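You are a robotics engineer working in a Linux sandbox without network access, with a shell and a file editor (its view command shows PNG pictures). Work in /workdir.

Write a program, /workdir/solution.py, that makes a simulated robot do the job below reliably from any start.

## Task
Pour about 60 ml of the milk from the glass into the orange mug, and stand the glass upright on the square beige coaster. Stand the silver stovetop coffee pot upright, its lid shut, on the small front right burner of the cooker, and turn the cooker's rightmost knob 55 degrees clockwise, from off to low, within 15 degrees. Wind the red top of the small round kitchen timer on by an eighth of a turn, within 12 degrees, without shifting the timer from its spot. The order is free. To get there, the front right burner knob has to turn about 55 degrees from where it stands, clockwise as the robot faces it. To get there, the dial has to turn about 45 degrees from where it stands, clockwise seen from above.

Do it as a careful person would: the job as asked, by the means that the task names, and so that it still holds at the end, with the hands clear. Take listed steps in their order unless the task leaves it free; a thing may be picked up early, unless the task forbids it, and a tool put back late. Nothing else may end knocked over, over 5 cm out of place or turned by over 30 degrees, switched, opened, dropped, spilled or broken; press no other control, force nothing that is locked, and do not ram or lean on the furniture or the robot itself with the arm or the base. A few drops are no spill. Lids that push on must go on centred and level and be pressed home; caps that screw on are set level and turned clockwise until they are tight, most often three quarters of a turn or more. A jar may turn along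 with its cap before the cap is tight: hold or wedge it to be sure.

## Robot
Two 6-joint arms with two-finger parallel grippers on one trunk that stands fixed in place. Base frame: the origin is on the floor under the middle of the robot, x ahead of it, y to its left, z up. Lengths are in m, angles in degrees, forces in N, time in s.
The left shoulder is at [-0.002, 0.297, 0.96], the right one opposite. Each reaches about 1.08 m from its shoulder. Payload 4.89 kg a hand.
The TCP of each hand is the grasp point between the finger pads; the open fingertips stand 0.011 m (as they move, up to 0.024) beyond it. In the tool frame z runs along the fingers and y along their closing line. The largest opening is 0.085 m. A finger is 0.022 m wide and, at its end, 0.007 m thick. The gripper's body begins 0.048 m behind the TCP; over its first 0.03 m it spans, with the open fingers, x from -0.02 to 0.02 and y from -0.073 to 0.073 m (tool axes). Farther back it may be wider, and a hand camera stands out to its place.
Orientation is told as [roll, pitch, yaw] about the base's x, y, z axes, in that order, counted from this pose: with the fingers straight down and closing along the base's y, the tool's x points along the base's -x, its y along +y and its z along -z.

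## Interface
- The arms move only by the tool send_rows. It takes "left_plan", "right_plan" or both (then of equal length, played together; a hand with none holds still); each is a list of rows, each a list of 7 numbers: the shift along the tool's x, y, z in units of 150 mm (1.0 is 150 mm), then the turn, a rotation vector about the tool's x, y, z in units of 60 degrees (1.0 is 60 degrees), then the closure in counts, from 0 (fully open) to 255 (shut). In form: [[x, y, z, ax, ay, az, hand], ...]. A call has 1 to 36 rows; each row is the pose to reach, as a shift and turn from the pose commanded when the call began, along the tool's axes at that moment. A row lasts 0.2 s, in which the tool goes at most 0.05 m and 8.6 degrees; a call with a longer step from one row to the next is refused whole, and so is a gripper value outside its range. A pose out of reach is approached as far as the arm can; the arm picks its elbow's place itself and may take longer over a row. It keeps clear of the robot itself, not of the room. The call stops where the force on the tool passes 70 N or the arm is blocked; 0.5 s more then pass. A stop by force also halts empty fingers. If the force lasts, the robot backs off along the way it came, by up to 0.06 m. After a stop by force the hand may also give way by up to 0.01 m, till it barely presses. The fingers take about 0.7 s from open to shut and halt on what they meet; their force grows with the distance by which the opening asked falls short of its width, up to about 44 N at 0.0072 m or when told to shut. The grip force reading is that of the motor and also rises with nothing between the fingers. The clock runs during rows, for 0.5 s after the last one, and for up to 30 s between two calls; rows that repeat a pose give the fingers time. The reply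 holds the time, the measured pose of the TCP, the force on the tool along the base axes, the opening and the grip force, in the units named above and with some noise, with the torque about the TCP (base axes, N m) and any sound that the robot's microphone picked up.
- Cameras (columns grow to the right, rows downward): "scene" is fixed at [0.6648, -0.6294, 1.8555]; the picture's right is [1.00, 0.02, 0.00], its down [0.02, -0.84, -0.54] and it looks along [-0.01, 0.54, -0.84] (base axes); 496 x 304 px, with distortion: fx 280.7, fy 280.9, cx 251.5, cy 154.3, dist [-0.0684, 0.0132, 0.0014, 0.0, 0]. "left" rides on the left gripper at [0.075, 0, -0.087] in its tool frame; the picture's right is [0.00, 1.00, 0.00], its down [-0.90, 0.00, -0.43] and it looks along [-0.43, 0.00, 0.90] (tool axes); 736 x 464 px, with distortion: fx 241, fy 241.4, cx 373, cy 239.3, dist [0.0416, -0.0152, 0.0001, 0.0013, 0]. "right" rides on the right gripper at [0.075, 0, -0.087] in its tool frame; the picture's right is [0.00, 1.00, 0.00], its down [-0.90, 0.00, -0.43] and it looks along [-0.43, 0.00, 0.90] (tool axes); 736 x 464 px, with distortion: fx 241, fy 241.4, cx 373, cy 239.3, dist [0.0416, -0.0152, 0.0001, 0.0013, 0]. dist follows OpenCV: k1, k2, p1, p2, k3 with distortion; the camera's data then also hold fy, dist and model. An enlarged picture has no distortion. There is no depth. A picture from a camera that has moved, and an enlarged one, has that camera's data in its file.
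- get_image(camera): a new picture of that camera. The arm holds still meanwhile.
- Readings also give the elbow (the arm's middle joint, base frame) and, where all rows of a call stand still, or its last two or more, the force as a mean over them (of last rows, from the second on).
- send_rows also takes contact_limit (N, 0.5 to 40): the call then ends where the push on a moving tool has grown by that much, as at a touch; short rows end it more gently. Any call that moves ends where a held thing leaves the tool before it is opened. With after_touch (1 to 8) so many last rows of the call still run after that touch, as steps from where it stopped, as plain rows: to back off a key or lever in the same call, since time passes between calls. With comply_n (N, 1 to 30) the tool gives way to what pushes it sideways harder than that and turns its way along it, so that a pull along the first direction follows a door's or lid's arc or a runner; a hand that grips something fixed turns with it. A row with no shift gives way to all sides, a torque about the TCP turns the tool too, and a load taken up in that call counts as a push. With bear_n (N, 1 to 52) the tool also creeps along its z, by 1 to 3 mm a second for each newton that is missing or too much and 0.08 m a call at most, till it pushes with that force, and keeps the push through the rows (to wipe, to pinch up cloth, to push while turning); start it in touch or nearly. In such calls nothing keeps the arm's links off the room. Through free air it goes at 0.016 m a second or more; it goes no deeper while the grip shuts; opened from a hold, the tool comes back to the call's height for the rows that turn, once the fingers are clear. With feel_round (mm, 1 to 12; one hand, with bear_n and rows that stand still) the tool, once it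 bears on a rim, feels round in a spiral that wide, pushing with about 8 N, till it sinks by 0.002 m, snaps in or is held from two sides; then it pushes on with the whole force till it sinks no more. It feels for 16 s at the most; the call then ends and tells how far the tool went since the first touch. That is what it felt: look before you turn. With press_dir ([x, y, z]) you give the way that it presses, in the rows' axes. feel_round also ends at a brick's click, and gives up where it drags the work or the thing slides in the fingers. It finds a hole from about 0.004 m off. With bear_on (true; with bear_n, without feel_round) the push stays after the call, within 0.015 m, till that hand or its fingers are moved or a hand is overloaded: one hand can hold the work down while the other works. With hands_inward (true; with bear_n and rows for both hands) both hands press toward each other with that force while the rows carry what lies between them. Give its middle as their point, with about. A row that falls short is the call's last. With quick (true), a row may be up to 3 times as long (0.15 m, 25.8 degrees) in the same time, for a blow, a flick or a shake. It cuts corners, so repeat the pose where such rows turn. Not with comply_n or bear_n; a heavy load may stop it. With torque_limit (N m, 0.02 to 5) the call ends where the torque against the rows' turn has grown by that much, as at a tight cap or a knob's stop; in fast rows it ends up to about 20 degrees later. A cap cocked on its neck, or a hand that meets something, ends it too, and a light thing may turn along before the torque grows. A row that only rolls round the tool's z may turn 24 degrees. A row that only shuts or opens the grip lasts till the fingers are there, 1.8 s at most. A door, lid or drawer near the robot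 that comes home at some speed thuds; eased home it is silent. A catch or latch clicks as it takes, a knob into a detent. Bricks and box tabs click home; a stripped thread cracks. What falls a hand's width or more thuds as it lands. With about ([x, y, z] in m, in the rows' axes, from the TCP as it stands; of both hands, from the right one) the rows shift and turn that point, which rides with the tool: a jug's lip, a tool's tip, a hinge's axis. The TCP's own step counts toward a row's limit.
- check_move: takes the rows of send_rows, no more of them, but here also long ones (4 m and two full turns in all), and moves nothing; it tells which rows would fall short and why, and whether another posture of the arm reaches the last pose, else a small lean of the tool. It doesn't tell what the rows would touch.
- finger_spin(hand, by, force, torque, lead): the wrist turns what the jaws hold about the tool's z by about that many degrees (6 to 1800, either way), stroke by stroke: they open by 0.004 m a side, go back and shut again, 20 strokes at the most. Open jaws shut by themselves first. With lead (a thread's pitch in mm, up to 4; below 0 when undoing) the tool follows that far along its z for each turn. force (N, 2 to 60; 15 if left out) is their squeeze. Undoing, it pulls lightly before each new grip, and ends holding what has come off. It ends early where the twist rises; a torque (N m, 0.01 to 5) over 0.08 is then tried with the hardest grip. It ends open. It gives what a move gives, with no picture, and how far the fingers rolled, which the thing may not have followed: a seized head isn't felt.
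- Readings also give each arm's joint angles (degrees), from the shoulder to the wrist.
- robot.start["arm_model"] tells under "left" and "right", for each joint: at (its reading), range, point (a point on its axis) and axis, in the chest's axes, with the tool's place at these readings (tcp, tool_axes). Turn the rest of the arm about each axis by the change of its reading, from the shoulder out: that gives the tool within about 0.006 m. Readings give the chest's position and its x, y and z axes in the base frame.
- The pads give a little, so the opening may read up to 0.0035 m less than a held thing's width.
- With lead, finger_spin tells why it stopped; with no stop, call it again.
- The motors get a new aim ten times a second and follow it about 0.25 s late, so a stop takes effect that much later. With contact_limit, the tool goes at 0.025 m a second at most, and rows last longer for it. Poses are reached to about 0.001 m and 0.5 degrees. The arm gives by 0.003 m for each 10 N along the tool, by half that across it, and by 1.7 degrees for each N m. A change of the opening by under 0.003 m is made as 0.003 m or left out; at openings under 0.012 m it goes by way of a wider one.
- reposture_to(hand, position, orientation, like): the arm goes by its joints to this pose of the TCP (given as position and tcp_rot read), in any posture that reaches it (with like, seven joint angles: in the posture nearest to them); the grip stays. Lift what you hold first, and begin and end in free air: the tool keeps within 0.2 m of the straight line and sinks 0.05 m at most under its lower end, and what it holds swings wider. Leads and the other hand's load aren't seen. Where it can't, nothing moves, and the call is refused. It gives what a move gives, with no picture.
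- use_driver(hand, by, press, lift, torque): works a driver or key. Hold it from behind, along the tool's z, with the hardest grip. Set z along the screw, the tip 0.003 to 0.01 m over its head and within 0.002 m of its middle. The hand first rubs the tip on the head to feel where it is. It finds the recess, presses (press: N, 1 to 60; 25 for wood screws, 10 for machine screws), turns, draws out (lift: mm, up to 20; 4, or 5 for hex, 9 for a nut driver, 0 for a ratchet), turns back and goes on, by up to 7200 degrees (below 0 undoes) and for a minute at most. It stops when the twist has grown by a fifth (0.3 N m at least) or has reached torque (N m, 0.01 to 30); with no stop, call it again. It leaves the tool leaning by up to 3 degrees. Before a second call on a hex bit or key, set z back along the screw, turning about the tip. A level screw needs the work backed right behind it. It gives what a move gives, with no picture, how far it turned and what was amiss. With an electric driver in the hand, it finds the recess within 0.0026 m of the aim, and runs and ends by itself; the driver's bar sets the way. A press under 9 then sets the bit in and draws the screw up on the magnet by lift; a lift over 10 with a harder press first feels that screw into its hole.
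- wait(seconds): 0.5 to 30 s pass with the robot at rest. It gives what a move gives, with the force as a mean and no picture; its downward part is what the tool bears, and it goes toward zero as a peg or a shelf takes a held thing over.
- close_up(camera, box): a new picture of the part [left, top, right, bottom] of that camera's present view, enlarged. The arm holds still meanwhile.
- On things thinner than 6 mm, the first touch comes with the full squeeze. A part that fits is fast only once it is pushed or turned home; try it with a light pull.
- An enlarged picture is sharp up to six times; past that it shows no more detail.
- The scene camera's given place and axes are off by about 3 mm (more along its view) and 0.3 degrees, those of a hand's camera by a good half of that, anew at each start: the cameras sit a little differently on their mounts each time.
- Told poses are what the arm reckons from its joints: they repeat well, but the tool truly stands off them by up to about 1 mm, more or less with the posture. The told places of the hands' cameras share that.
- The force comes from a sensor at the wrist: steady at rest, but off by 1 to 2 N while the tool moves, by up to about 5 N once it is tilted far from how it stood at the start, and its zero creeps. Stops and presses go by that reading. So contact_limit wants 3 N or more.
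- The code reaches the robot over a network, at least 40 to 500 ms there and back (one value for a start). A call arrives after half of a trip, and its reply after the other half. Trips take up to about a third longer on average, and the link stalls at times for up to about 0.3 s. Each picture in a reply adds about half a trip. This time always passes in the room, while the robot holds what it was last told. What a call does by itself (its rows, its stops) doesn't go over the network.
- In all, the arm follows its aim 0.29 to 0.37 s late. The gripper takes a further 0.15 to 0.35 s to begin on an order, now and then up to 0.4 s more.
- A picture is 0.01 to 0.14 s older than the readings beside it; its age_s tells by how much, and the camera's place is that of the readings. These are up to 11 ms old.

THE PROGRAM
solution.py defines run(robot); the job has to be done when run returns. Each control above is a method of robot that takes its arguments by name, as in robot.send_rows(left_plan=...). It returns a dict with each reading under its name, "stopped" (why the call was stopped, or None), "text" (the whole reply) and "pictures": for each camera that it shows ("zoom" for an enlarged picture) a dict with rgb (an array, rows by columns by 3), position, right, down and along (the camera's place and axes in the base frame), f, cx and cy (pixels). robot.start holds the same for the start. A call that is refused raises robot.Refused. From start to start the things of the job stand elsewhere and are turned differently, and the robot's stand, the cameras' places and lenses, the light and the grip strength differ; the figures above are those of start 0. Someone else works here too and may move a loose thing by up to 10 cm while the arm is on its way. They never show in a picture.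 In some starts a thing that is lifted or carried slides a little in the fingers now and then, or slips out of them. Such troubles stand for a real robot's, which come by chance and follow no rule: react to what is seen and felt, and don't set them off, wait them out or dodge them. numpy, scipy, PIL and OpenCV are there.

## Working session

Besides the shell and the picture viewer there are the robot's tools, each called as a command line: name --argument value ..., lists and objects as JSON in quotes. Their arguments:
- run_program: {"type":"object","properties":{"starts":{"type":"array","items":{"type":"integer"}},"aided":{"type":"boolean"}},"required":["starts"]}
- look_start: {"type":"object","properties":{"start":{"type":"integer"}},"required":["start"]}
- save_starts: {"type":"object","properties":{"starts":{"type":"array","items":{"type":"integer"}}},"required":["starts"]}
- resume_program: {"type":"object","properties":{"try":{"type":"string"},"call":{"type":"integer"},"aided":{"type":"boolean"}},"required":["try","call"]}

Start 0 reads:
t: 0.0
left_position: [0.3709, 0.1143, 1.3058]
left_tcp_rot: [0.0, 0.0, 0.0]
left_wrist_force: [0.0, 0.0, 0.0]
left_wrist_torque: [0.0, 0.0, 0.0]
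left_finger_gap: 0.0851
left_grip_force: 0.1
left_joint angles: [26.6, -5.5, 0.0, 70.7, 65.2, 90.0, 26.6]
left_elbow: [0.0201, 0.432, 1.383]
right_position: [0.3486, -0.1704, 1.3128]
right_tcp_rot: [0.1, 0.0, 0.0]
right_wrist_force: [0.0, 0.0, 0.0]
right_wrist_torque: [0.0, 0.0, 0.0]
right_finger_gap: 0.0851
right_grip_force: 0.1
right_joint angles: [20.3, -12.4, 0.0, 75.1, 62.7, 89.9, 20.3]
right_elbow: [-0.0279, -0.445, 1.375]
chest position: [-0.0, -0.0001, 0.9602]
chest axes: [[1.0, 0.0, 0.0], [0.0, 1.0, 0.0], [0.0, 0.0, 1.0]]
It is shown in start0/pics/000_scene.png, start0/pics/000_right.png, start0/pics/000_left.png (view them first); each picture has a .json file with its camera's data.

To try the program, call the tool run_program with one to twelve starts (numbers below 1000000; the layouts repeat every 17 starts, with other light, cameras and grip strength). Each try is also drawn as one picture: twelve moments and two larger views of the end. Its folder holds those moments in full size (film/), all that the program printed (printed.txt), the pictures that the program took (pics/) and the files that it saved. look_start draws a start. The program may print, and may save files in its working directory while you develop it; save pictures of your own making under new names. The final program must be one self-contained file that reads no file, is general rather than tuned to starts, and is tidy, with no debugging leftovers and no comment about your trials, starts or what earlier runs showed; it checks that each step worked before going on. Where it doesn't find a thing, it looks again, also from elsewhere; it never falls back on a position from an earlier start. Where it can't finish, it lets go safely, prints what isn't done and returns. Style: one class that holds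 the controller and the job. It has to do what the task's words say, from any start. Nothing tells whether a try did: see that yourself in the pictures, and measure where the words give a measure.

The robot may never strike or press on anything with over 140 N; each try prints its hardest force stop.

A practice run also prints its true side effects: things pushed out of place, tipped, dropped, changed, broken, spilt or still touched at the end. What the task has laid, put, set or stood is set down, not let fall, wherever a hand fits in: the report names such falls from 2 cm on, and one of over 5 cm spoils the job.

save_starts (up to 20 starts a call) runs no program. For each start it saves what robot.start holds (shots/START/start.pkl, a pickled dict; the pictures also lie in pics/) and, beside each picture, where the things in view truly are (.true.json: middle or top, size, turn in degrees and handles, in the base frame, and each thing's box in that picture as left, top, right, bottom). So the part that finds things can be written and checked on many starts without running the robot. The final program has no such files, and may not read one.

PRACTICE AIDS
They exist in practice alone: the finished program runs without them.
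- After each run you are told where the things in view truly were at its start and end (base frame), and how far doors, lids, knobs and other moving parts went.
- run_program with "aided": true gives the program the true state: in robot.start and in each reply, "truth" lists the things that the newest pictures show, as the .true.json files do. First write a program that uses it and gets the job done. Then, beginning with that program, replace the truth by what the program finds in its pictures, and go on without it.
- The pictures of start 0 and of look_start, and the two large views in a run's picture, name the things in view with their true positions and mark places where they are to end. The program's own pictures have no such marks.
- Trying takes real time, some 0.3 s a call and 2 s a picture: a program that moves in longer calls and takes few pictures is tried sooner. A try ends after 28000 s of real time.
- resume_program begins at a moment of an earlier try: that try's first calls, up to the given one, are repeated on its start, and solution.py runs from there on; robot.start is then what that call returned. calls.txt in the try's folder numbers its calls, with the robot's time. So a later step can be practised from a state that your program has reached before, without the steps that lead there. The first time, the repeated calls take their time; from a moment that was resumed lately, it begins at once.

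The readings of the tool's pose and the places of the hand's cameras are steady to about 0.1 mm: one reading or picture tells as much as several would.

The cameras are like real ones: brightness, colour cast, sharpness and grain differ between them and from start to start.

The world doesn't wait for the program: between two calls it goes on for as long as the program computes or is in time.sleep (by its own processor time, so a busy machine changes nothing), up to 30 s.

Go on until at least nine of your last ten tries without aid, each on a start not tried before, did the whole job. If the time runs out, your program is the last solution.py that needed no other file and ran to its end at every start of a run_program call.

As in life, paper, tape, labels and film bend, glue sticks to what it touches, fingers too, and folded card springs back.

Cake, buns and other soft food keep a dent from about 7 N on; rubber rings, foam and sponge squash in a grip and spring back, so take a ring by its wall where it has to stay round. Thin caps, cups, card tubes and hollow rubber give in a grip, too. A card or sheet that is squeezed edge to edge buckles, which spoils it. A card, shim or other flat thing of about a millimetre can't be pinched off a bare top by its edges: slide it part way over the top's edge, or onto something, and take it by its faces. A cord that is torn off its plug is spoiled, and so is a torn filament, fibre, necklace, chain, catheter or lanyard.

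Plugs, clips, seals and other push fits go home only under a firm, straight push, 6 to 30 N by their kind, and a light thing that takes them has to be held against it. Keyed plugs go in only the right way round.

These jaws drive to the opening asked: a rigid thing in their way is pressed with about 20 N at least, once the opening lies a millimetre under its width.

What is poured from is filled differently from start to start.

```bash
cd /workdir; ls -laR . | head -50; cat start0/pics/*.json | head -200; nproc; free -g; python3 -V
```

```text
.:
total 16
drwxr-xr-x  4 agent agent 4096 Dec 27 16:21 .
drwxr-xr-x 22 root  root  4096 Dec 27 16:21 ..
drwxr-xr-x  2 agent agent 4096 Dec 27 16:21 pics
drwxr-xr-x  3 agent agent 4096 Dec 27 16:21 start0

./pics:
total 8
drwxr-xr-x 2 agent agent 4096 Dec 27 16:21 .
drwxr-xr-x 4 agent agent 4096 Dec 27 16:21 ..

./start0:
total 12
drwxr-xr-x 3 agent agent 4096 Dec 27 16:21 .
drwxr-xr-x 4 agent agent 4096 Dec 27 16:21 ..
drwxr-xr-x 2 agent agent 4096 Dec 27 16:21 pics

./start0/pics:
total 1200
drwxr-xr-x 2 agent agent   4096 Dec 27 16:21 .
drwxr-xr-x 3 agent agent   4096 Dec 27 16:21 ..
-rw-r--r-- 1 agent agent    274 Jan  1  1970 000_left.json
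-rw-r--r-- 1 agent agent 478749 Jan  1  1970 000_left.png
-rw-r--r-- 1 agent agent    274 Jan  1  1970 000_right.json
-rw-r--r-- 1 agent agent 488069 Jan  1  1970 000_right.png
-rw-r--r-- 1 agent agent    272 Jan  1  1970 000_scene.json
-rw-r--r-- 1 agent agent 233617 Jan  1  1970 000_scene.png
{"position": [0.2959, 0.1146, 1.3926], "right": [-0.0003, 1.0, -0.0001], "down": [0.9022, 0.0003, 0.4314], "along": [0.4314, 0.0001, -0.9022], "f": 241.0, "cx": 373.0, "cy": 239.3, "fy": 241.4, "dist": [0.0416, -0.0152, 0.0001, 0.0013, 0], "model": "radial", "age_s": 0.136}{"position": [0.273, -0.1702, 1.3999], "right": [-0.0005, 1.0, 0.0017], "down": [0.9024, -0.0003, 0.4309], "along": [0.4309, 0.0018, -0.9024], "f": 241.0, "cx": 373.0, "cy": 239.3, "fy": 241.4, "dist": [0.0416, -0.0152, 0.0001, 0.0013, 0], "model": "radial", "age_s": 0.142}{"position": [0.6648, -0.6294, 1.8555], "right": [0.9998, 0.0214, 0.0], "down": [0.018, -0.8417, -0.5396], "along": [-0.0115, 0.5395, -0.8419], "f": 280.7, "cx": 251.5, "cy": 154.3, "fy": 280.9, "dist": [-0.0684, 0.0132, 0.0014, 0.0, 0], "model": "radial", "age_s": 0.131}2
               total        used        free      shared  buff/cache   available
Mem:               3           0           3           0           0           3
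Swap:              0           0           0
Python 3.13.15
```

View /workdir/start0/pics/000_scene.png

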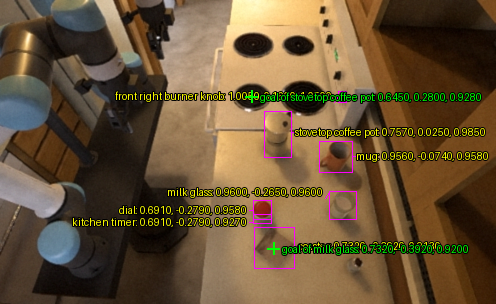

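View /workdir/start0/pics/000_right.png

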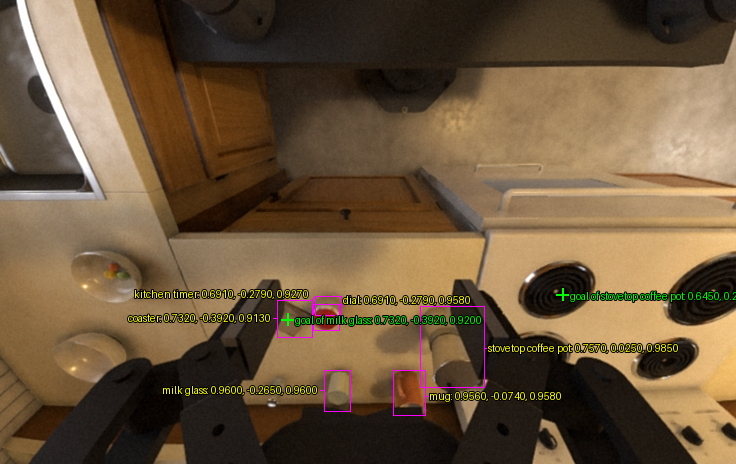

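View /workdir/start0/pics/000_left.png

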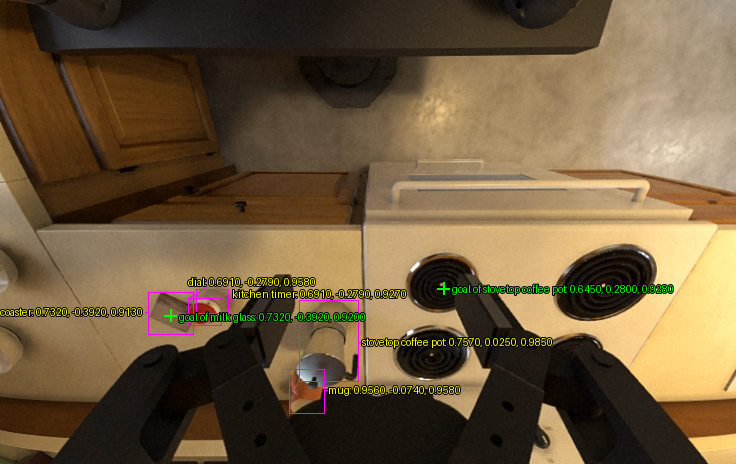

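save_starts --starts '[0,1,2,3,4,5,6,7,8,9,10,11,12,13,14,15,16]'

```text
shots/0: start.pkl, pics/000_scene.true.json, pics/000_right.true.json, pics/000_left.true.json
shots/1: start.pkl, pics/000_scene.true.json, pics/000_right.true.json, pics/000_left.true.json
shots/2: start.pkl, pics/000_scene.true.json, pics/000_right.true.json, pics/000_left.true.json
shots/3: start.pkl, pics/000_scene.true.json, pics/000_right.true.json, pics/000_left.true.json
shots/4: start.pkl, pics/000_scene.true.json, pics/000_right.true.json, pics/000_left.true.json
shots/5: start.pkl, pics/000_scene.true.json, pics/000_right.true.json, pics/000_left.true.json
shots/6: start.pkl, pics/000_scene.true.json, pics/000_right.true.json, pics/000_left.true.json
shots/7: start.pkl, pics/000_scene.true.json, pics/000_right.true.json, pics/000_left.true.json
shots/8: start.pkl, pics/000_scene.true.json, pics/000_right.true.json, pics/000_left.true.json
shots/9: start.pkl, pics/000_scene.true.json, pics/000_right.true.json, pics/000_left.true.json
shots/10: start.pkl, pics/000_scene.true.json, pics/000_right.true.json, pics/000_left.true.json
shots/11: start.pkl, pics/000_scene.true.json, pics/000_right.true.json, pics/000_left.true.json
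shots/12: start.pkl, pics/000_scene.true.json, pics/000_right.true.json, pics/000_left.true.json
shots/13: start.pkl, pics/000_scene.true.json, pics/000_right.true.json, pics/000_left.true.json
shots/14: start.pkl, pics/000_scene.true.json, pics/000_right.true.json, pics/000_left.true.json
shots/15: start.pkl, pics/000_scene.true.json, pics/000_right.true.json, pics/000_left.true.json
shots/16: start.pkl, pics/000_scene.true.json, pics/000_right.true.json, pics/000_left.true.json
```

```bash
cd /workdir; ls -la shots/0 shots/0/pics; cat shots/0/pics/000_scene.true.json; echo; python3 -c "
import pickle,pprint
d=pickle.load(open('shots/0/start.pkl','rb'))
for k,v in d.items():
    if k=='pictures':
        for c,p in v.items(): print(c,{a:(b if a!='rgb' else b.shape) for a,b in p.items()})
    else: print(k, v)
"; pip list 2>/dev/null
```

```text
shots/0:
total 2460
drwxr-xr-x  3 agent agent    4096 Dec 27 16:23 .
drwxr-xr-x 19 agent agent    4096 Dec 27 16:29 ..
drwxr-xr-x  2 agent agent    4096 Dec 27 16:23 pics
-rw-r--r--  1 agent agent 2506334 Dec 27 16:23 start.pkl

shots/0/pics:
total 1252
drwxr-xr-x 2 agent agent   4096 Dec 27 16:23 .
drwxr-xr-x 3 agent agent   4096 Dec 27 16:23 ..
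-rw-r--r-- 1 agent agent    274 Jan  1  1970 000_left.json
-rw-r--r-- 1 agent agent 501482 Jan  1  1970 000_left.png
-rw-r--r-- 1 agent agent   1433 Jan  1  1970 000_left.true.json
-rw-r--r-- 1 agent agent    274 Jan  1  1970 000_right.json
-rw-r--r-- 1 agent agent 509285 Jan  1  1970 000_right.png
-rw-r--r-- 1 agent agent   1462 Jan  1  1970 000_right.true.json
-rw-r--r-- 1 agent agent    272 Jan  1  1970 000_scene.json
-rw-r--r-- 1 agent agent 231146 Jan  1  1970 000_scene.png
-rw-r--r-- 1 agent agent   1490 Jan  1  1970 000_scene.true.json
{"time_s": 0.0, "things": [{"name": "milk glass", "centre": [0.96, -0.265, 0.96], "size": [0.068, 0.066, 0.1], "yaw": 173.0, "tilt": 0, "foot_top_z": [0.91, 1.01], "box": [329, 191, 356, 219]}, {"name": "mug", "centre": [0.956, -0.074, 0.958], "size": [0.119, 0.08, 0.095], "yaw": -154.0, "tilt": 0, "foot_top_z": [0.91, 1.005], "handles": [[0.909, -0.097, 0.964]], "box": [319, 141, 352, 172]}, {"name": "coaster", "centre": [0.732, -0.392, 0.913], "size": [0.095, 0.095, 0.007], "yaw": 144.0, "tilt": 0, "foot_top_z": [0.91, 0.917], "box": [254, 227, 294, 268]}, {"name": "stovetop coffee pot", "centre": [0.757, 0.025, 0.985], "size": [0.138, 0.1, 0.151], "yaw": 54.0, "tilt": 0, "foot_top_z": [0.91, 1.061], "handles": [[0.793, 0.073, 1.023]], "box": [264, 111, 291, 157]}, {"name": "front right burner", "top": [0.645, 0.28, 0.928], "size": [0.144, 0.144], "yaw": -90.0}, {"name": "front right burner knob", "centre": [1.005, 0.16, 1.05], "handles": [[0.997, 0.16, 1.05]], "moves": "turns", "axis": [1.0, 0.0, 0.0], "pivot": [1.015, 0.16, 1.05], "now": 0.0, "shut_open": [0.0, 165.0], "box": [338, 91, 346, 102]}, {"name": "dial", "centre": [0.691, -0.279, 0.958], "moves": "turns", "axis": [0.0, 0.0, -1.0], "pivot": [0.691, -0.279, 0.949], "now":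 0.0, "shut_open": [0.0, 355.0], "box": [253, 200, 271, 219]}, {"name": "kitchen timer", "centre": [0.691, -0.279, 0.927], "size": [0.062, 0.062, 0.034], "yaw": -5.0, "tilt": 0, "foot_top_z": [0.91, 0.944], "box": [253, 214, 271, 223]}]}
stopped None
text t: 0.0
left_position: [0.3709, 0.1143, 1.3058]
left_tcp_rot: [0.0, 0.0, 0.0]
left_wrist_force: [0.0, 0.0, 0.0]
left_wrist_torque: [0.0, 0.0, 0.0]
left_finger_gap: 0.0851
left_grip_force: 0.1
left_joint angles: [26.6, -5.5, 0.0, 70.7, 65.2, 90.0, 26.6]
left_elbow: [0.0201, 0.432, 1.383]
right_position: [0.3486, -0.1704, 1.3128]
right_tcp_rot: [0.1, 0.0, 0.0]
right_wrist_force: [0.0, 0.0, 0.0]
right_wrist_torque: [0.0, 0.0, 0.0]
right_finger_gap: 0.0851
right_grip_force: 0.1
right_joint angles: [20.3, -12.4, 0.0, 75.1, 62.7, 89.9, 20.3]
right_elbow: [-0.0279, -0.445, 1.375]
chest position: [-0.0, -0.0001, 0.9602]
chest axes: [[1.0, 0.0, 0.0], [0.0, 1.0, 0.0], [0.0, 0.0, 1.0]]
t 0.0
left_position [0.3709, 0.1143, 1.3058]
left_tcp_rot [0.0, 0.0, 0.0]
left_wrist_force [0.0, 0.0, 0.0]
left_wrist_torque [0.0, 0.0, 0.0]
left_finger_gap 0.0851
left_grip_force 0.1
left_joint angles [26.6, -5.5, 0.0, 70.7, 65.2, 90.0, 26.6]
left_elbow [0.0201, 0.432, 1.383]
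right_position [0.3486, -0.1704, 1.3128]
right_tcp_rot [0.1, 0.0, 0.0]
right_wrist_force [0.0, 0.0, 0.0]
right_wrist_torque [0.0, 0.0, 0.0]
right_finger_gap 0.0851
right_grip_force 0.1
right_joint angles [20.3, -12.4, 0.0, 75.1, 62.7, 89.9, 20.3]
right_elbow [-0.0279, -0.445, 1.375]
chest position [-0.0, -0.0001, 0.9602]
chest axes [[1.0, 0.0, 0.0], [0.0, 1.0, 0.0], [0.0, 0.0, 1.0]]
scene {'position': array([ 0.6648, -0.6294,  1.8555]), 'right': array([0.9998, 0.0214, 0.    ]), 'down': array([ 0.018 , -0.8417, -0.5396]), 'along': array([-0.0115,  0.5395, -0.8419]), 'f': 280.7, 'cx': 251.5, 'cy': 154.3, 'fy': 280.9, 'dist': array([-0.0684,  0.0132,  0.0014,  0.    ,  0.    ]), 'model': 'radial', 'age_s': 0.131, 'rgb': (304, 496, 3)}
right {'position': array([ 0.273 , -0.1702,  1.3999]), 'right': array([-5.0e-04,  1.0e+00,  1.7e-03]), 'down': array([ 9.024e-01, -3.000e-04,  4.309e-01]), 'along': array([ 0.4309,  0.0018, -0.9024]), 'f': 241.0, 'cx': 373.0, 'cy': 239.3, 'fy': 241.4, 'dist': array([ 0.0416, -0.0152,  0.0001,  0.0013,  0.    ]), 'model': 'radial', 'age_s': 0.142, 'rgb': (464, 736, 3)}
left {'position': array([0.2959, 0.1146, 1.3926]), 'right': array([-3.e-04,  1.e+00, -1.e-04]), 'down': array([9.022e-01, 3.000e-04, 4.314e-01]), 'along': array([ 4.314e-01,  1.000e-04, -9.022e-01]), 'f': 241.0, 'cx': 373.0, 'cy': 239.3, 'fy': 241.4, 'dist': array([ 0.0416, -0.0152,  0.0001,  0.0013,  0.    ]), 'model': 'radial', 'age_s': 0.136, 'rgb': (464, 736, 3)}
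arm_model {'left': {'at': [26.62, -5.51, 0.0, 70.66, 65.16, 89.99, 26.61], 'range': [[-170.0, 170.0], [-95.0, 112.0], [0.0, 0.0], [2.0, 164.0], [-66.0, 273.0], [-170.0, 170.0], [-175.0, 175.0]], 'point': [[0.06, 0.42, 0.0], [-0.0018, 0.2966, 0.0], [-0.0018, 0.2966, 0.0], [0.0204, 0.432, 0.423], [0.3384, 0.2727, 0.5878], [0.2815, 0.1591, 0.5878], [0.3709, 0.1143, 0.4878]], 'axis': [[0.0, 0.0, -1.0], [0.448, 0.894, 0.0], [0.0, 0.0, 0.0], [0.448, 0.894, 0.0], [-0.448, -0.894, 0.0], [0.894, -0.448, 0.0001], [0.0, 0.0002, 1.0]], 'slides': [False, False, False, False, False, False, False], 'tcp': [0.3709, 0.1143, 0.3457], 'tool_axes': [[-1.0, 0.0002, 0.0], [0.0002, 1.0, -0.0002], [0.0, -0.0002, -1.0]]}, 'right': {'at': [20.25, -12.38, 0.0, 75.1, 62.75, 89.91, 20.26], 'range': [[-170.0, 170.0], [-95.0, 112.0], [0.0, 0.0], [2.0, 164.0], [-66.0, 273.0], [-170.0, 170.0], [-175.0, 175.0]], 'point': [[0.06, -0.42, 0.0], [0.0122, -0.2905, 0.0], [0.0122, -0.2905, 0.0], [-0.0279, -0.445, 0.4151], [0.299, -0.3244, 0.5948], [0.255, -0.2052, 0.5948], [0.3488, -0.1704, 0.4948]], 'axis': [[0.0, 0.0, 1.0], [-0.3462, 0.9382, 0.0], [0.0, 0.0, 0.0], [-0.3462, 0.9382, 0.0], [0.3462, -0.9382, 0.0], [-0.9382, -0.3462, -0.0005], [-0.0001, 0.0017, -1.0]], 'slides': [False, False, False, False, False, False, False], 'tcp': [0.3488, -0.1702, 0.3528], 'tool_axes': [[-1.0, 0.0002, 0.0001], [0.0002, 1.0, 0.0017], [-0.0001, 0.0017, -1.0]]}}
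```

```bash
cd /workdir; python3 -c "
import json,pickle
for s in range(17):
    d=pickle.load(open(f'shots/{s}/start.pkl','rb'))
    print('---',s,d['left_position'],d['left_tcp_rot'],d['right_position'],d['right_tcp_rot'],d['chest position'],d['pictures']['scene']['position'],d['pictures']['scene']['along'],d['pictures']['scene']['f'],d['pictures']['left']['f'],d['pictures']['scene']['rgb'].shape,d['pictures']['left']['rgb'].shape)
    seen={}
    for c in ['scene','left','right']:
        for t in json.load(open(f'shots/{s}/pics/000_{c}.true.json'))['things']:
            seen.setdefault(t['name'],t)
    for n,t in seen.items():
        print('  ',n,t.get('centre',t.get('top')),t.get('size'),t.get('yaw'),t.get('handles'),t.get('axis',''),t.get('now',''),t.get('foot_top_z',''))
"; python3 -c "
import cv2,scipy,numpy,PIL;print(cv2.__version__,scipy.__version__,numpy.__version__,PIL.__version__)
import matplotlib"
```

```text
--- 0 [0.3709, 0.1143, 1.3058] [0.0, 0.0, 0.0] [0.3486, -0.1704, 1.3128] [0.1, 0.0, 0.0] [-0.0, -0.0001, 0.9602] [ 0.6648 -0.6294  1.8555] [-0.0115  0.5395 -0.8419] 280.7 241.0 (304, 496, 3) (464, 736, 3)
   milk glass [0.96, -0.265, 0.96] [0.068, 0.066, 0.1] 173.0 None   [0.91, 1.01]
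   mug [0.956, -0.074, 0.958] [0.119, 0.08, 0.095] -154.0 [[0.909, -0.097, 0.964]]   [0.91, 1.005]
   coaster [0.732, -0.392, 0.913] [0.095, 0.095, 0.007] 144.0 None   [0.91, 0.917]
   stovetop coffee pot [0.757, 0.025, 0.985] [0.138, 0.1, 0.151] 54.0 [[0.793, 0.073, 1.023]]   [0.91, 1.061]
   front right burner [0.645, 0.28, 0.928] [0.144, 0.144] -90.0 None   
   front right burner knob [1.005, 0.16, 1.05] None None [[0.997, 0.16, 1.05]] [1.0, 0.0, 0.0] 0.0 
   dial [0.691, -0.279, 0.958] None None None [0.0, 0.0, -1.0] 0.0 
   kitchen timer [0.691, -0.279, 0.927] [0.062, 0.062, 0.034] -5.0 None   [0.91, 0.944]
--- 1 [0.4873, 0.2769, 1.2539] [0.0, 0.0, 0.0] [0.3586, -0.1497, 1.284] [0.1, 0.0, -0.1] [-0.0, -0.0, 0.96] [0.7384 0.7601 1.6259] [-0.0622 -0.7537 -0.6543] 301.4 241.0 (304, 496, 3) (464, 736, 3)
   milk glass [0.727, -0.095, 0.96] [0.068, 0.066, 0.1] 95.0 None   [0.91, 1.01]
   mug [0.803, 0.053, 0.958] [0.119, 0.08, 0.095] 146.0 [[0.759, 0.083, 0.964]]   [0.91, 1.005]
   coaster [0.507, -0.453, 0.913] [0.095, 0.095, 0.007] 115.0 None   [0.91, 0.917]
   stovetop coffee pot [0.611, 0.072, 0.985] [0.138, 0.1, 0.151] -133.0 [[0.57, 0.028, 1.023]]   [0.91, 1.061]
   front right burner [0.595, 0.33, 0.928] [0.144, 0.144] -90.0 None   
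   front right burner knob [0.955, 0.21, 1.05] None None [[0.947, 0.21, 1.05]] [1.0, 0.0, 0.0] 0.0 
   dial [0.522, -0.194, 0.958] None None None [0.0, 0.0, -1.0] 0.0 
   kitchen timer [0.522, -0.194, 0.927] [0.062, 0.062, 0.034] 99.0 None   [0.91, 0.944]
   stovetop coffee pot lid [0.623, 0.087, 1.065] None None [[0.604, 0.105, 1.081]] [0.68, 0.73, 0.0] -0.0 
--- 2 [0.4623, 0.1056, 1.2161] [0.0, 0.0, 0.0] [0.3336, -0.198, 1.3393] [0.0, 0.0, 0.0] [-0.0, 0.0001, 0.9599] [ 0.8646 -0.7264  1.706 ] [-0.2509  0.6373 -0.7286] 303.1 241.0 (304, 496, 3) (464, 736, 3)
   milk glass [0.869, -0.367, 0.96] [0.068, 0.066, 0.1] 94.0 None   [0.91, 1.01]
   mug [0.716, -0.225, 0.958] [0.119, 0.08, 0.095] -119.0 [[0.691, -0.271, 0.964]]   [0.91, 1.005]
   coaster [0.515, -0.363, 0.913] [0.095, 0.095, 0.007] 155.0 None   [0.91, 0.917]
   stovetop coffee pot [0.589, 0.018, 0.985] [0.138, 0.1, 0.151] 12.0 [[0.647, 0.031, 1.023]]   [0.91, 1.061]
   front right burner [0.595, 0.28, 0.928] [0.144, 0.144] -90.0 None   
   front right burner knob [0.955, 0.16, 1.05] None None [[0.947, 0.16, 1.05]] [1.0, 0.0, 0.0] 0.0 
   dial [0.535, -0.135, 0.958] None None None [0.0, 0.0, -1.0] 0.0 
   kitchen timer [0.535, -0.135, 0.927] [0.062, 0.062, 0.034] -35.0 None   [0.91, 0.944]
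   stovetop coffee pot lid [0.57, 0.013, 1.065] None None [[0.576, -0.013, 1.081]] [-0.98, -0.21, 0.0] -0.0 
--- 3 [0.3608, 0.1427, 1.3278] [0.0, -0.1, 0.0] [0.5193, -0.2091, 1.2166] [0.0, -0.1, 0.1] [-0.0001, 0.0001, 0.96] [0.5159 0.7207 1.6949] [ 0.1132 -0.7064 -0.6987] 262.9 241.0 (304, 496, 3) (464, 736, 3)
   milk glass [0.624, -0.113, 0.96] [0.068, 0.066, 0.1] 28.0 None   [0.91, 1.01]
   mug [0.792, -0.163, 0.958] [0.119, 0.08, 0.095] -17.0 [[0.842, -0.178, 0.964]]   [0.91, 1.005]
   coaster [0.448, -0.411, 0.913] [0.095, 0.095, 0.007] 17.0 None   [0.91, 0.917]
   stovetop coffee pot [0.568, 0.049, 0.985] [0.138, 0.1, 0.151] -149.0 [[0.517, 0.018, 1.023]]   [0.91, 1.061]
   front right burner [0.545, 0.33, 0.928] [0.144, 0.144] -90.0 None   
   front right burner knob [0.905, 0.21, 1.05] None None [[0.897, 0.21, 1.05]] [1.0, 0.0, 0.0] 0.0 
   dial [0.471, -0.215, 0.958] None None None [0.0, 0.0, -1.0] 0.0 
   kitchen timer [0.471, -0.215, 0.927] [0.062, 0.062, 0.034] -29.0 None   [0.91, 0.944]
   stovetop coffee pot lid [0.583, 0.061, 1.065] None None [[0.57, 0.083, 1.081]] [0.85, 0.52, 0.0] -0.0 
   salt shaker [0.788, -0.4, 0.944] [0.042, 0.042, 0.068] 90.0 None   [0.91, 0.978]
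--- 4 [0.3533, 0.1615, 1.3286] [0.0, 0.0, 0.0] [0.5059, -0.2411, 1.2164] [0.1, -0.1, 0.0] [0.0001, 0.0001, 0.9599] [0.7897 0.7246 1.6903] [-0.1551 -0.7223 -0.6739] 282.4 241.0 (304, 496, 3) (464, 736, 3)
   milk glass [0.934, -0.18, 0.96] [0.068, 0.066, 0.1] -62.0 None   [0.91, 1.01]
   mug [0.649, -0.204, 0.958] [0.119, 0.08, 0.095] -111.0 [[0.63, -0.253, 0.964]]   [0.91, 1.005]
   coaster [0.701, -0.445, 0.913] [0.095, 0.095, 0.007] 77.0 None   [0.91, 0.917]
   stovetop coffee pot [0.67, 0.09, 0.985] [0.138, 0.1, 0.151] 7.0 [[0.729, 0.097, 1.023]]   [0.91, 1.061]
   front right burner [0.645, 0.33, 0.928] [0.144, 0.144] -90.0 None   
   front right burner knob [1.005, 0.21, 1.05] None None [[0.997, 0.21, 1.05]] [1.0, 0.0, 0.0] 0.0 
   dial [0.545, -0.075, 0.958] None None None [0.0, 0.0, -1.0] 0.0 
   kitchen timer [0.545, -0.075, 0.927] [0.062, 0.062, 0.034] -96.0 None   [0.91, 0.944]
   stovetop coffee pot lid [0.651, 0.086, 1.065] None None [[0.654, 0.06, 1.081]] [-0.99, -0.12, 0.0] -0.0 
   salt shaker [0.795, -0.4, 0.944] [0.042, 0.042, 0.068] 90.0 None   [0.91, 0.978]
--- 5 [0.379, 0.0827, 1.2873] [0.0, 0.0, 0.0] [0.4315, -0.1957, 1.2722] [0.0, 0.0, 0.0] [0.0002, -0.0, 0.9601] [ 0.7642 -0.713   1.8713] [-0.1303  0.5466 -0.8272] 289.0 241.0 (304, 496, 3) (464, 736, 3)
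   milk glass [0.682, -0.489, 0.96] [0.068, 0.066, 0.1] 84.0 None   [0.91, 1.01]
   mug [0.852, -0.066, 0.958] [0.119, 0.08, 0.095] -114.0 [[0.831, -0.114, 0.964]]   [0.91, 1.005]
   coaster [0.892, -0.374, 0.913] [0.095, 0.095, 0.007] 13.0 None   [0.91, 0.917]
   stovetop coffee pot [0.665, -0.054, 0.985] [0.138, 0.1, 0.151] -134.0 [[0.623, -0.097, 1.023]]   [0.91, 1.061]
   front right burner [0.595, 0.23, 0.928] [0.144, 0.144] -90.0 None   
   front right burner knob [0.955, 0.11, 1.05] None None [[0.947, 0.11, 1.05]] [1.0, 0.0, 0.0] 0.0 
   dial [0.514, -0.138, 0.958] None None None [0.0, 0.0, -1.0] 0.0 
   kitchen timer [0.514, -0.138, 0.927] [0.062, 0.062, 0.034] 102.0 None   [0.91, 0.944]
   stovetop coffee pot lid [0.677, -0.039, 1.065] None None [[0.658, -0.021, 1.081]] [0.69, 0.72, 0.0] -0.0 
--- 6 [0.3774, 0.0898, 1.247] [0.0, 0.0, 0.0] [0.4976, -0.2584, 1.2403] [0.0, 0.0, 0.0] [0.0002, 0.0, 0.9601] [ 0.7677 -0.6164  1.9052] [-0.0546  0.4743 -0.8787] 279.1 241.0 (304, 496, 3) (464, 736, 3)
   milk glass [0.903, -0.41, 0.96] [0.068, 0.066, 0.1] -80.0 None   [0.91, 1.01]
   mug [0.951, -0.041, 0.958] [0.119, 0.08, 0.095] 33.0 [[0.994, -0.012, 0.964]]   [0.91, 1.005]
   coaster [0.663, -0.445, 0.913] [0.095, 0.095, 0.007] 139.0 None   [0.91, 0.917]
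   stovetop coffee pot [0.643, -0.007, 0.985] [0.138, 0.1, 0.151] -50.0 [[0.682, -0.053, 1.023]]   [0.91, 1.061]
   front right burner [0.645, 0.28, 0.928] [0.144, 0.144] -90.0 None   
   front right burner knob [1.005, 0.16, 1.05] None None [[0.997, 0.16, 1.05]] [1.0, 0.0, 0.0] 0.0 
   dial [0.6, -0.172, 0.958] None None None [0.0, 0.0, -1.0] 0.0 
   kitchen timer [0.6, -0.172, 0.927] [0.062, 0.062, 0.034] -1.0 None   [0.91, 0.944]
   stovetop coffee pot lid [0.63, 0.007, 1.065] None None [[0.61, -0.01, 1.081]] [-0.64, 0.77, 0.0] -0.0 
--- 7 [0.3496, 0.1699, 1.2844] [-0.1, -0.2, 0.0] [0.371, -0.6091, 1.2578] [0.0, 0.0, 0.0] [0.0001, -0.0001, 0.9599] [ 0.4911 -0.7269  1.9601] [ 0.1052  0.6283 -0.7708] 369.5 241.0 (304, 496, 3) (464, 736, 3)
   milk glass [0.812, -0.161, 0.96] [0.068, 0.066, 0.1] -160.0 None   [0.91, 1.01]
   mug [0.842, 0.014, 0.958] [0.119, 0.08, 0.095] 163.0 [[0.792, 0.029, 0.964]]   [0.91, 1.005]
   coaster [0.609, -0.267, 0.913] [0.095, 0.095, 0.007] 180.0 None   [0.91, 0.917]
   stovetop coffee pot [0.677, 0.071, 0.985] [0.138, 0.1, 0.151] 1.0 [[0.737, 0.072, 1.023]]   [0.91, 1.061]
   front right burner [0.645, 0.33, 0.928] [0.144, 0.144] -90.0 None   
   front right burner knob [1.005, 0.21, 1.05] None None [[0.997, 0.21, 1.05]] [1.0, 0.0, 0.0] 0.0 
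   dial [0.581, -0.129, 0.958] None None None [0.0, 0.0, -1.0] 0.0 
   kitchen timer [0.581, -0.129, 0.927] [0.062, 0.062, 0.034] 101.0 None   [0.91, 0.944]
   stovetop coffee pot lid [0.658, 0.069, 1.065] None None [[0.658, 0.043, 1.081]] [-1.0, -0.01, 0.0] -0.0 
   carrot end [0.564, -0.699, 0.925] [0.022, 0.02, 0.016] 180.0 None   [0.915, 0.934]
   scrap dish [0.58, -0.7, 0.931] [0.13, 0.127, 0.042] -180.0 None   [0.91, 0.952]
   celery end [0.589, -0.687, 0.924] [0.022, 0.02, 0.016] -180.0 None   [0.913, 0.935]
   lemon rind [0.586, -0.712, 0.924] [0.022, 0.02, 0.016] -178.0 None   [0.91, 0.937]
--- 8 [0.368, 0.1231, 1.2605] [0.0, 0.0, 0.0] [0.3615, -0.1414, 1.2948] [0.3, 0.0, -0.1] [0.0001, -0.0001, 0.9602] [ 0.3672 -0.6926  1.7896] [ 0.2123  0.6185 -0.7565] 264.7 241.0 (304, 496, 3) (464, 736, 3)
   milk glass [0.801, -0.211, 0.96] [0.068, 0.066, 0.1] -50.0 None   [0.91, 1.01]
   mug [0.871, -0.048, 0.958] [0.119, 0.08, 0.095] -173.0 [[0.819, -0.055, 0.964]]   [0.91, 1.005]
   coaster [0.555, -0.429, 0.913] [0.095, 0.095, 0.007] 51.0 None   [0.91, 0.917]
   stovetop coffee pot [0.673, 0.05, 0.985] [0.138, 0.1, 0.151] 108.0 [[0.655, 0.107, 1.023]]   [0.91, 1.061]
   front right burner [0.595, 0.33, 0.928] [0.144, 0.144] -90.0 None   
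   front right burner knob [0.955, 0.21, 1.05] None None [[0.947, 0.21, 1.05]] [1.0, 0.0, 0.0] 0.0 
   dial [0.53, -0.089, 0.958] None None None [0.0, 0.0, -1.0] 0.0 
   kitchen timer [0.53, -0.089, 0.927] [0.062, 0.062, 0.034] -151.0 None   [0.91, 0.944]
   stovetop coffee pot lid [0.681, 0.032, 1.065] None None [[0.705, 0.04, 1.081]] [0.3, -0.95, 0.0] -0.0 
--- 9 [0.3674, 0.1238, 1.2511] [0.0, 0.0, 0.0] [0.4984, -0.2559, 1.2391] [0.0, 0.0, 0.0] [0.0, 0.0001, 0.9601] [ 0.549  -0.7125  1.7515] [ 0.1153  0.6574 -0.7446] 269.6 241.0 (304, 496, 3) (464, 736, 3)
   milk glass [0.689, -0.135, 0.96] [0.068, 0.066, 0.1] 137.0 None   [0.91, 1.01]
   mug [0.869, 0.0, 0.958] [0.119, 0.08, 0.095] 123.0 [[0.84, 0.043, 0.964]]   [0.91, 1.005]
   coaster [0.617, -0.39, 0.913] [0.095, 0.095, 0.007] -17.0 None   [0.91, 0.917]
   stovetop coffee pot [0.695, 0.083, 0.985] [0.138, 0.1, 0.151] 149.0 [[0.643, 0.114, 1.023]]   [0.91, 1.061]
   front right burner [0.645, 0.33, 0.928] [0.144, 0.144] -90.0 None   
   front right burner knob [1.005, 0.21, 1.05] None None [[0.997, 0.21, 1.05]] [1.0, 0.0, 0.0] 0.0 
   dial [0.573, -0.145, 0.958] None None None [0.0, 0.0, -1.0] 0.0 
   kitchen timer [0.573, -0.145, 0.927] [0.062, 0.062, 0.034] -173.0 None   [0.91, 0.944]
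   stovetop coffee pot lid [0.712, 0.074, 1.065] None None [[0.725, 0.097, 1.081]] [0.86, -0.52, 0.0] -0.0 
   salt shaker [0.8, -0.4, 0.944] [0.042, 0.042, 0.068] 90.0 None   [0.91, 0.978]
--- 10 [0.3502, 0.1661, 1.2899] [0.0, -0.1, 0.0] [0.3548, -0.1567, 1.2878] [0.1, 0.1, -0.1] [0.0, -0.0, 0.96] [0.7301 0.7265 2.1756] [-0.1318 -0.5119 -0.8489] 387.6 241.0 (304, 496, 3) (464, 736, 3)
   milk glass [0.722, -0.254, 0.96] [0.068, 0.066, 0.1] -16.0 None   [0.91, 1.01]
   mug [0.727, 0.042, 0.958] [0.119, 0.08, 0.095] 120.0 [[0.701, 0.088, 0.964]]   [0.91, 1.005]
   coaster [0.568, -0.451, 0.913] [0.095, 0.095, 0.007] -141.0 None   [0.91, 0.917]
   stovetop coffee pot [0.49, 0.061, 0.985] [0.138, 0.1, 0.151] -125.0 [[0.456, 0.012, 1.023]]   [0.91, 1.061]
   front right burner [0.545, 0.33, 0.928] [0.144, 0.144] -90.0 None   
   front right burner knob [0.905, 0.21, 1.05] None None [[0.897, 0.21, 1.05]] [1.0, 0.0, 0.0] 0.0 
   dial [0.453, -0.107, 0.958] None None None [0.0, 0.0, -1.0] 0.0 
   kitchen timer [0.453, -0.107, 0.927] [0.062, 0.062, 0.034] 11.0 None   [0.91, 0.944]
   stovetop coffee pot lid [0.5, 0.078, 1.065] None None [[0.478, 0.093, 1.081]] [0.57, 0.82, 0.0] -0.0 
--- 11 [0.3652, 0.1329, 1.3248] [0.1, 0.0, 0.0] [0.4387, -0.1789, 1.2631] [0.0, -0.1, 0.1] [0.0, -0.0001, 0.9601] [0.4366 0.6853 1.6247] [ 0.2797 -0.7255 -0.6288] 263.0 241.0 (304, 496, 3) (464, 736, 3)
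   milk glass [0.742, -0.479, 0.96] [0.068, 0.066, 0.1] -91.0 None   [0.91, 1.01]
   mug [0.936, -0.179, 0.958] [0.119, 0.08, 0.095] 173.0 [[0.884, -0.173, 0.964]]   [0.91, 1.005]
   coaster [0.677, -0.318, 0.913] [0.095, 0.095, 0.007] -23.0 None   [0.91, 0.917]
   stovetop coffee pot [0.866, 0.035, 0.985] [0.138, 0.1, 0.151] 13.0 [[0.924, 0.049, 1.023]]   [0.91, 1.061]
   front right burner [0.645, 0.28, 0.928] [0.144, 0.144] -90.0 None   
   front right burner knob [1.005, 0.16, 1.05] None None [[0.997, 0.16, 1.05]] [1.0, 0.0, 0.0] 0.0 
   dial [0.623, -0.006, 0.958] None None None [0.0, 0.0, -1.0] 0.0 
   kitchen timer [0.623, -0.006, 0.927] [0.062, 0.062, 0.034] -60.0 None   [0.91, 0.944]
--- 12 [0.431, 0.1978, 1.2714] [0.0, 0.0, 0.1] [0.4159, -0.2278, 1.2521] [0.0, 0.0, 0.0] [0.0001, -0.0, 0.9602] [ 0.8002 -0.5561  1.9001] [-0.2189  0.4695 -0.8554] 285.5 241.0 (304, 496, 3) (464, 736, 3)
   milk glass [0.586, -0.434, 0.96] [0.068, 0.066, 0.1] 97.0 None   [0.91, 1.01]
   mug [0.903, -0.143, 0.958] [0.119, 0.08, 0.095] 26.0 [[0.95, -0.12, 0.964]]   [0.91, 1.005]
   coaster [0.712, -0.213, 0.913] [0.095, 0.095, 0.007] 97.0 None   [0.91, 0.917]
   stovetop coffee pot [0.704, 0.043, 0.985] [0.138, 0.1, 0.151] 67.0 [[0.728, 0.098, 1.023]]   [0.91, 1.061]
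   front right burner [0.595, 0.33, 0.928] [0.144, 0.144] -90.0 None   
   front right burner knob [0.955, 0.21, 1.05] None None [[0.947, 0.21, 1.05]] [1.0, 0.0, 0.0] 0.0 
   dial [0.519, -0.099, 0.958] None None None [0.0, 0.0, -1.0] 0.0 
   kitchen timer [0.519, -0.099, 0.927] [0.062, 0.062, 0.034] 148.0 None   [0.91, 0.944]
   stovetop coffee pot lid [0.698, 0.025, 1.065] None None [[0.722, 0.015, 1.081]] [-0.39, -0.92, 0.0] -0.0 
--- 13 [0.4489, 0.1541, 1.2444] [0.0, 0.0, 0.1] [0.4147, -0.2292, 1.279] [0.1, -0.1, 0.0] [0.0002, 0.0, 0.9601] [ 0.8331 -0.6961  1.7478] [-0.1519  0.6243 -0.7662] 296.3 241.0 (304, 496, 3) (464, 736, 3)
   milk glass [0.937, -0.307, 0.96] [0.068, 0.066, 0.1] -93.0 None   [0.91, 1.01]
   mug [0.977, -0.104, 0.958] [0.119, 0.08, 0.095] -72.0 [[0.993, -0.154, 0.964]]   [0.91, 1.005]
   coaster [0.823, -0.326, 0.913] [0.095, 0.095, 0.007] -37.0 None   [0.91, 0.917]
   stovetop coffee pot [0.816, -0.02, 0.985] [0.138, 0.1, 0.151] -70.0 [[0.836, -0.076, 1.023]]   [0.91, 1.061]
   front right burner [0.645, 0.28, 0.928] [0.144, 0.144] -90.0 None   
   front right burner knob [1.005, 0.16, 1.05] None None [[0.997, 0.16, 1.05]] [1.0, 0.0, 0.0] 0.0 
   dial [0.607, -0.059, 0.958] None None None [0.0, 0.0, -1.0] 0.0 
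   kitchen timer [0.607, -0.059, 0.927] [0.062, 0.062, 0.034] 2.0 None   [0.91, 0.944]
   stovetop coffee pot lid [0.808, -0.002, 1.065] None None [[0.784, -0.011, 1.081]] [-0.33, 0.94, 0.0] -0.0 
--- 14 [0.5141, 0.2222, 1.2151] [0.1, 0.1, 0.0] [0.3603, -0.146, 1.3091] [0.2, -0.1, -0.1] [0.0001, -0.0002, 0.96] [ 0.7452 -0.7189  1.7237] [-0.1402  0.6569 -0.7408] 304.7 241.0 (304, 496, 3) (464, 736, 3)
   milk glass [0.807, -0.203, 0.96] [0.068, 0.066, 0.1] -103.0 None   [0.91, 1.01]
   mug [0.825, -0.038, 0.958] [0.119, 0.08, 0.095] 155.0 [[0.778, -0.016, 0.964]]   [0.91, 1.005]
   coaster [0.496, -0.386, 0.913] [0.095, 0.095, 0.007] 3.0 None   [0.91, 0.917]
   stovetop coffee pot [0.661, 0.033, 0.985] [0.138, 0.1, 0.151] 5.0 [[0.721, 0.038, 1.023]]   [0.91, 1.061]
   front right burner [0.595, 0.28, 0.928] [0.144, 0.144] -90.0 None   
   front right burner knob [0.955, 0.16, 1.05] None None [[0.947, 0.16, 1.05]] [1.0, 0.0, 0.0] 0.0 
   dial [0.533, -0.137, 0.958] None None None [0.0, 0.0, -1.0] 0.0 
   kitchen timer [0.533, -0.137, 0.927] [0.062, 0.062, 0.034] 119.0 None   [0.91, 0.944]
   stovetop coffee pot lid [0.642, 0.029, 1.065] None None [[0.645, 0.004, 1.081]] [-1.0, -0.09, 0.0] -0.0 
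--- 15 [0.4408, 0.1758, 1.216] [0.0, 0.0, 0.0] [0.3697, -0.6095, 1.2804] [0.1, 0.0, 0.0] [-0.0, 0.0001, 0.9599] [ 0.2066 -0.6177  1.9304] [ 0.4204  0.5287 -0.7373] 365.2 241.0 (304, 496, 3) (464, 736, 3)
   milk glass [0.928, -0.212, 0.96] [0.068, 0.066, 0.1] 147.0 None   [0.91, 1.01]
   mug [0.79, 0.012, 0.958] [0.119, 0.08, 0.095] -68.0 [[0.81, -0.037, 0.964]]   [0.91, 1.005]
   coaster [0.635, -0.288, 0.913] [0.095, 0.095, 0.007] 68.0 None   [0.91, 0.917]
   stovetop coffee pot [0.628, 0.059, 0.985] [0.138, 0.1, 0.151] 90.0 [[0.628, 0.119, 1.023]]   [0.91, 1.061]
   front right burner [0.595, 0.33, 0.928] [0.144, 0.144] -90.0 None   
   front right burner knob [0.955, 0.21, 1.05] None None [[0.947, 0.21, 1.05]] [1.0, 0.0, 0.0] 0.0 
   dial [0.533, -0.063, 0.958] None None None [0.0, 0.0, -1.0] 0.0 
   kitchen timer [0.533, -0.063, 0.927] [0.062, 0.062, 0.034] 88.0 None   [0.91, 0.944]
   stovetop coffee pot lid [0.63, 0.04, 1.065] None None [[0.656, 0.04, 1.081]] [0.0, -1.0, 0.0] -0.0 
   carrot end [0.514, -0.699, 0.925] [0.022, 0.02, 0.016] 180.0 None   [0.915, 0.934]
   scrap dish [0.53, -0.7, 0.931] [0.13, 0.127, 0.042] -180.0 None   [0.91, 0.952]
   celery end [0.539, -0.687, 0.924] [0.022, 0.02, 0.016] -180.0 None   [0.913, 0.935]
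   lemon rind [0.536, -0.712, 0.924] [0.022, 0.02, 0.016] -178.0 None   [0.91, 0.937]
--- 16 [0.451, 0.1475, 1.2166] [-0.1, -0.1, 0.1] [0.4446, -0.1656, 1.2161] [0.0, -0.1, 0.0] [0.0, -0.0, 0.96] [0.8525 0.519  1.8365] [-0.1806 -0.5302 -0.8284] 334.6 241.0 (304, 496, 3) (464, 736, 3)
   milk glass [0.755, -0.182, 0.96] [0.068, 0.066, 0.1] 35.0 None   [0.91, 1.01]
   mug [0.902, -0.067, 0.958] [0.119, 0.08, 0.095] 37.0 [[0.944, -0.036, 0.964]]   [0.91, 1.005]
   coaster [0.668, -0.407, 0.913] [0.095, 0.095, 0.007] -136.0 None   [0.91, 0.917]
   stovetop coffee pot [0.671, 0.026, 0.985] [0.138, 0.1, 0.151] 156.0 [[0.617, 0.051, 1.023]]   [0.91, 1.061]
   front right burner [0.645, 0.28, 0.928] [0.144, 0.144] -90.0 None   
   front right burner knob [1.005, 0.16, 1.05] None None [[0.997, 0.16, 1.05]] [1.0, 0.0, 0.0] 0.0 
   dial [0.615, -0.275, 0.958] None None None [0.0, 0.0, -1.0] 0.0 
   kitchen timer [0.615, -0.275, 0.927] [0.062, 0.062, 0.034] 163.0 None   [0.91, 0.944]
   stovetop coffee pot lid [0.69, 0.02, 1.065] None None [[0.7, 0.043, 1.081]] [0.91, -0.41, 0.0] -0.0 
4.12.0 1.16.1 2.3.5 12.3.0Traceback (most recent call last):
  File "<string>", line 3, in <module>
    import matplotlib
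ModuleNotFoundError: No module named 'matplotlib'
```

```bash
cd /workdir; python3 -c "
import cv2,numpy as np
ims=[cv2.imread(f'shots/{s}/pics/000_scene.png') for s in range(17)]
ims+= [np.zeros_like(ims[0])]*1
for k in range(2):
    cv2.imwrite(f'/tmp/m{k}.png',np.vstack([np.hstack(ims[9*k+3*r:9*k+3*r+3]) for r in range(3)]))
"
```

```text
(no output)
```

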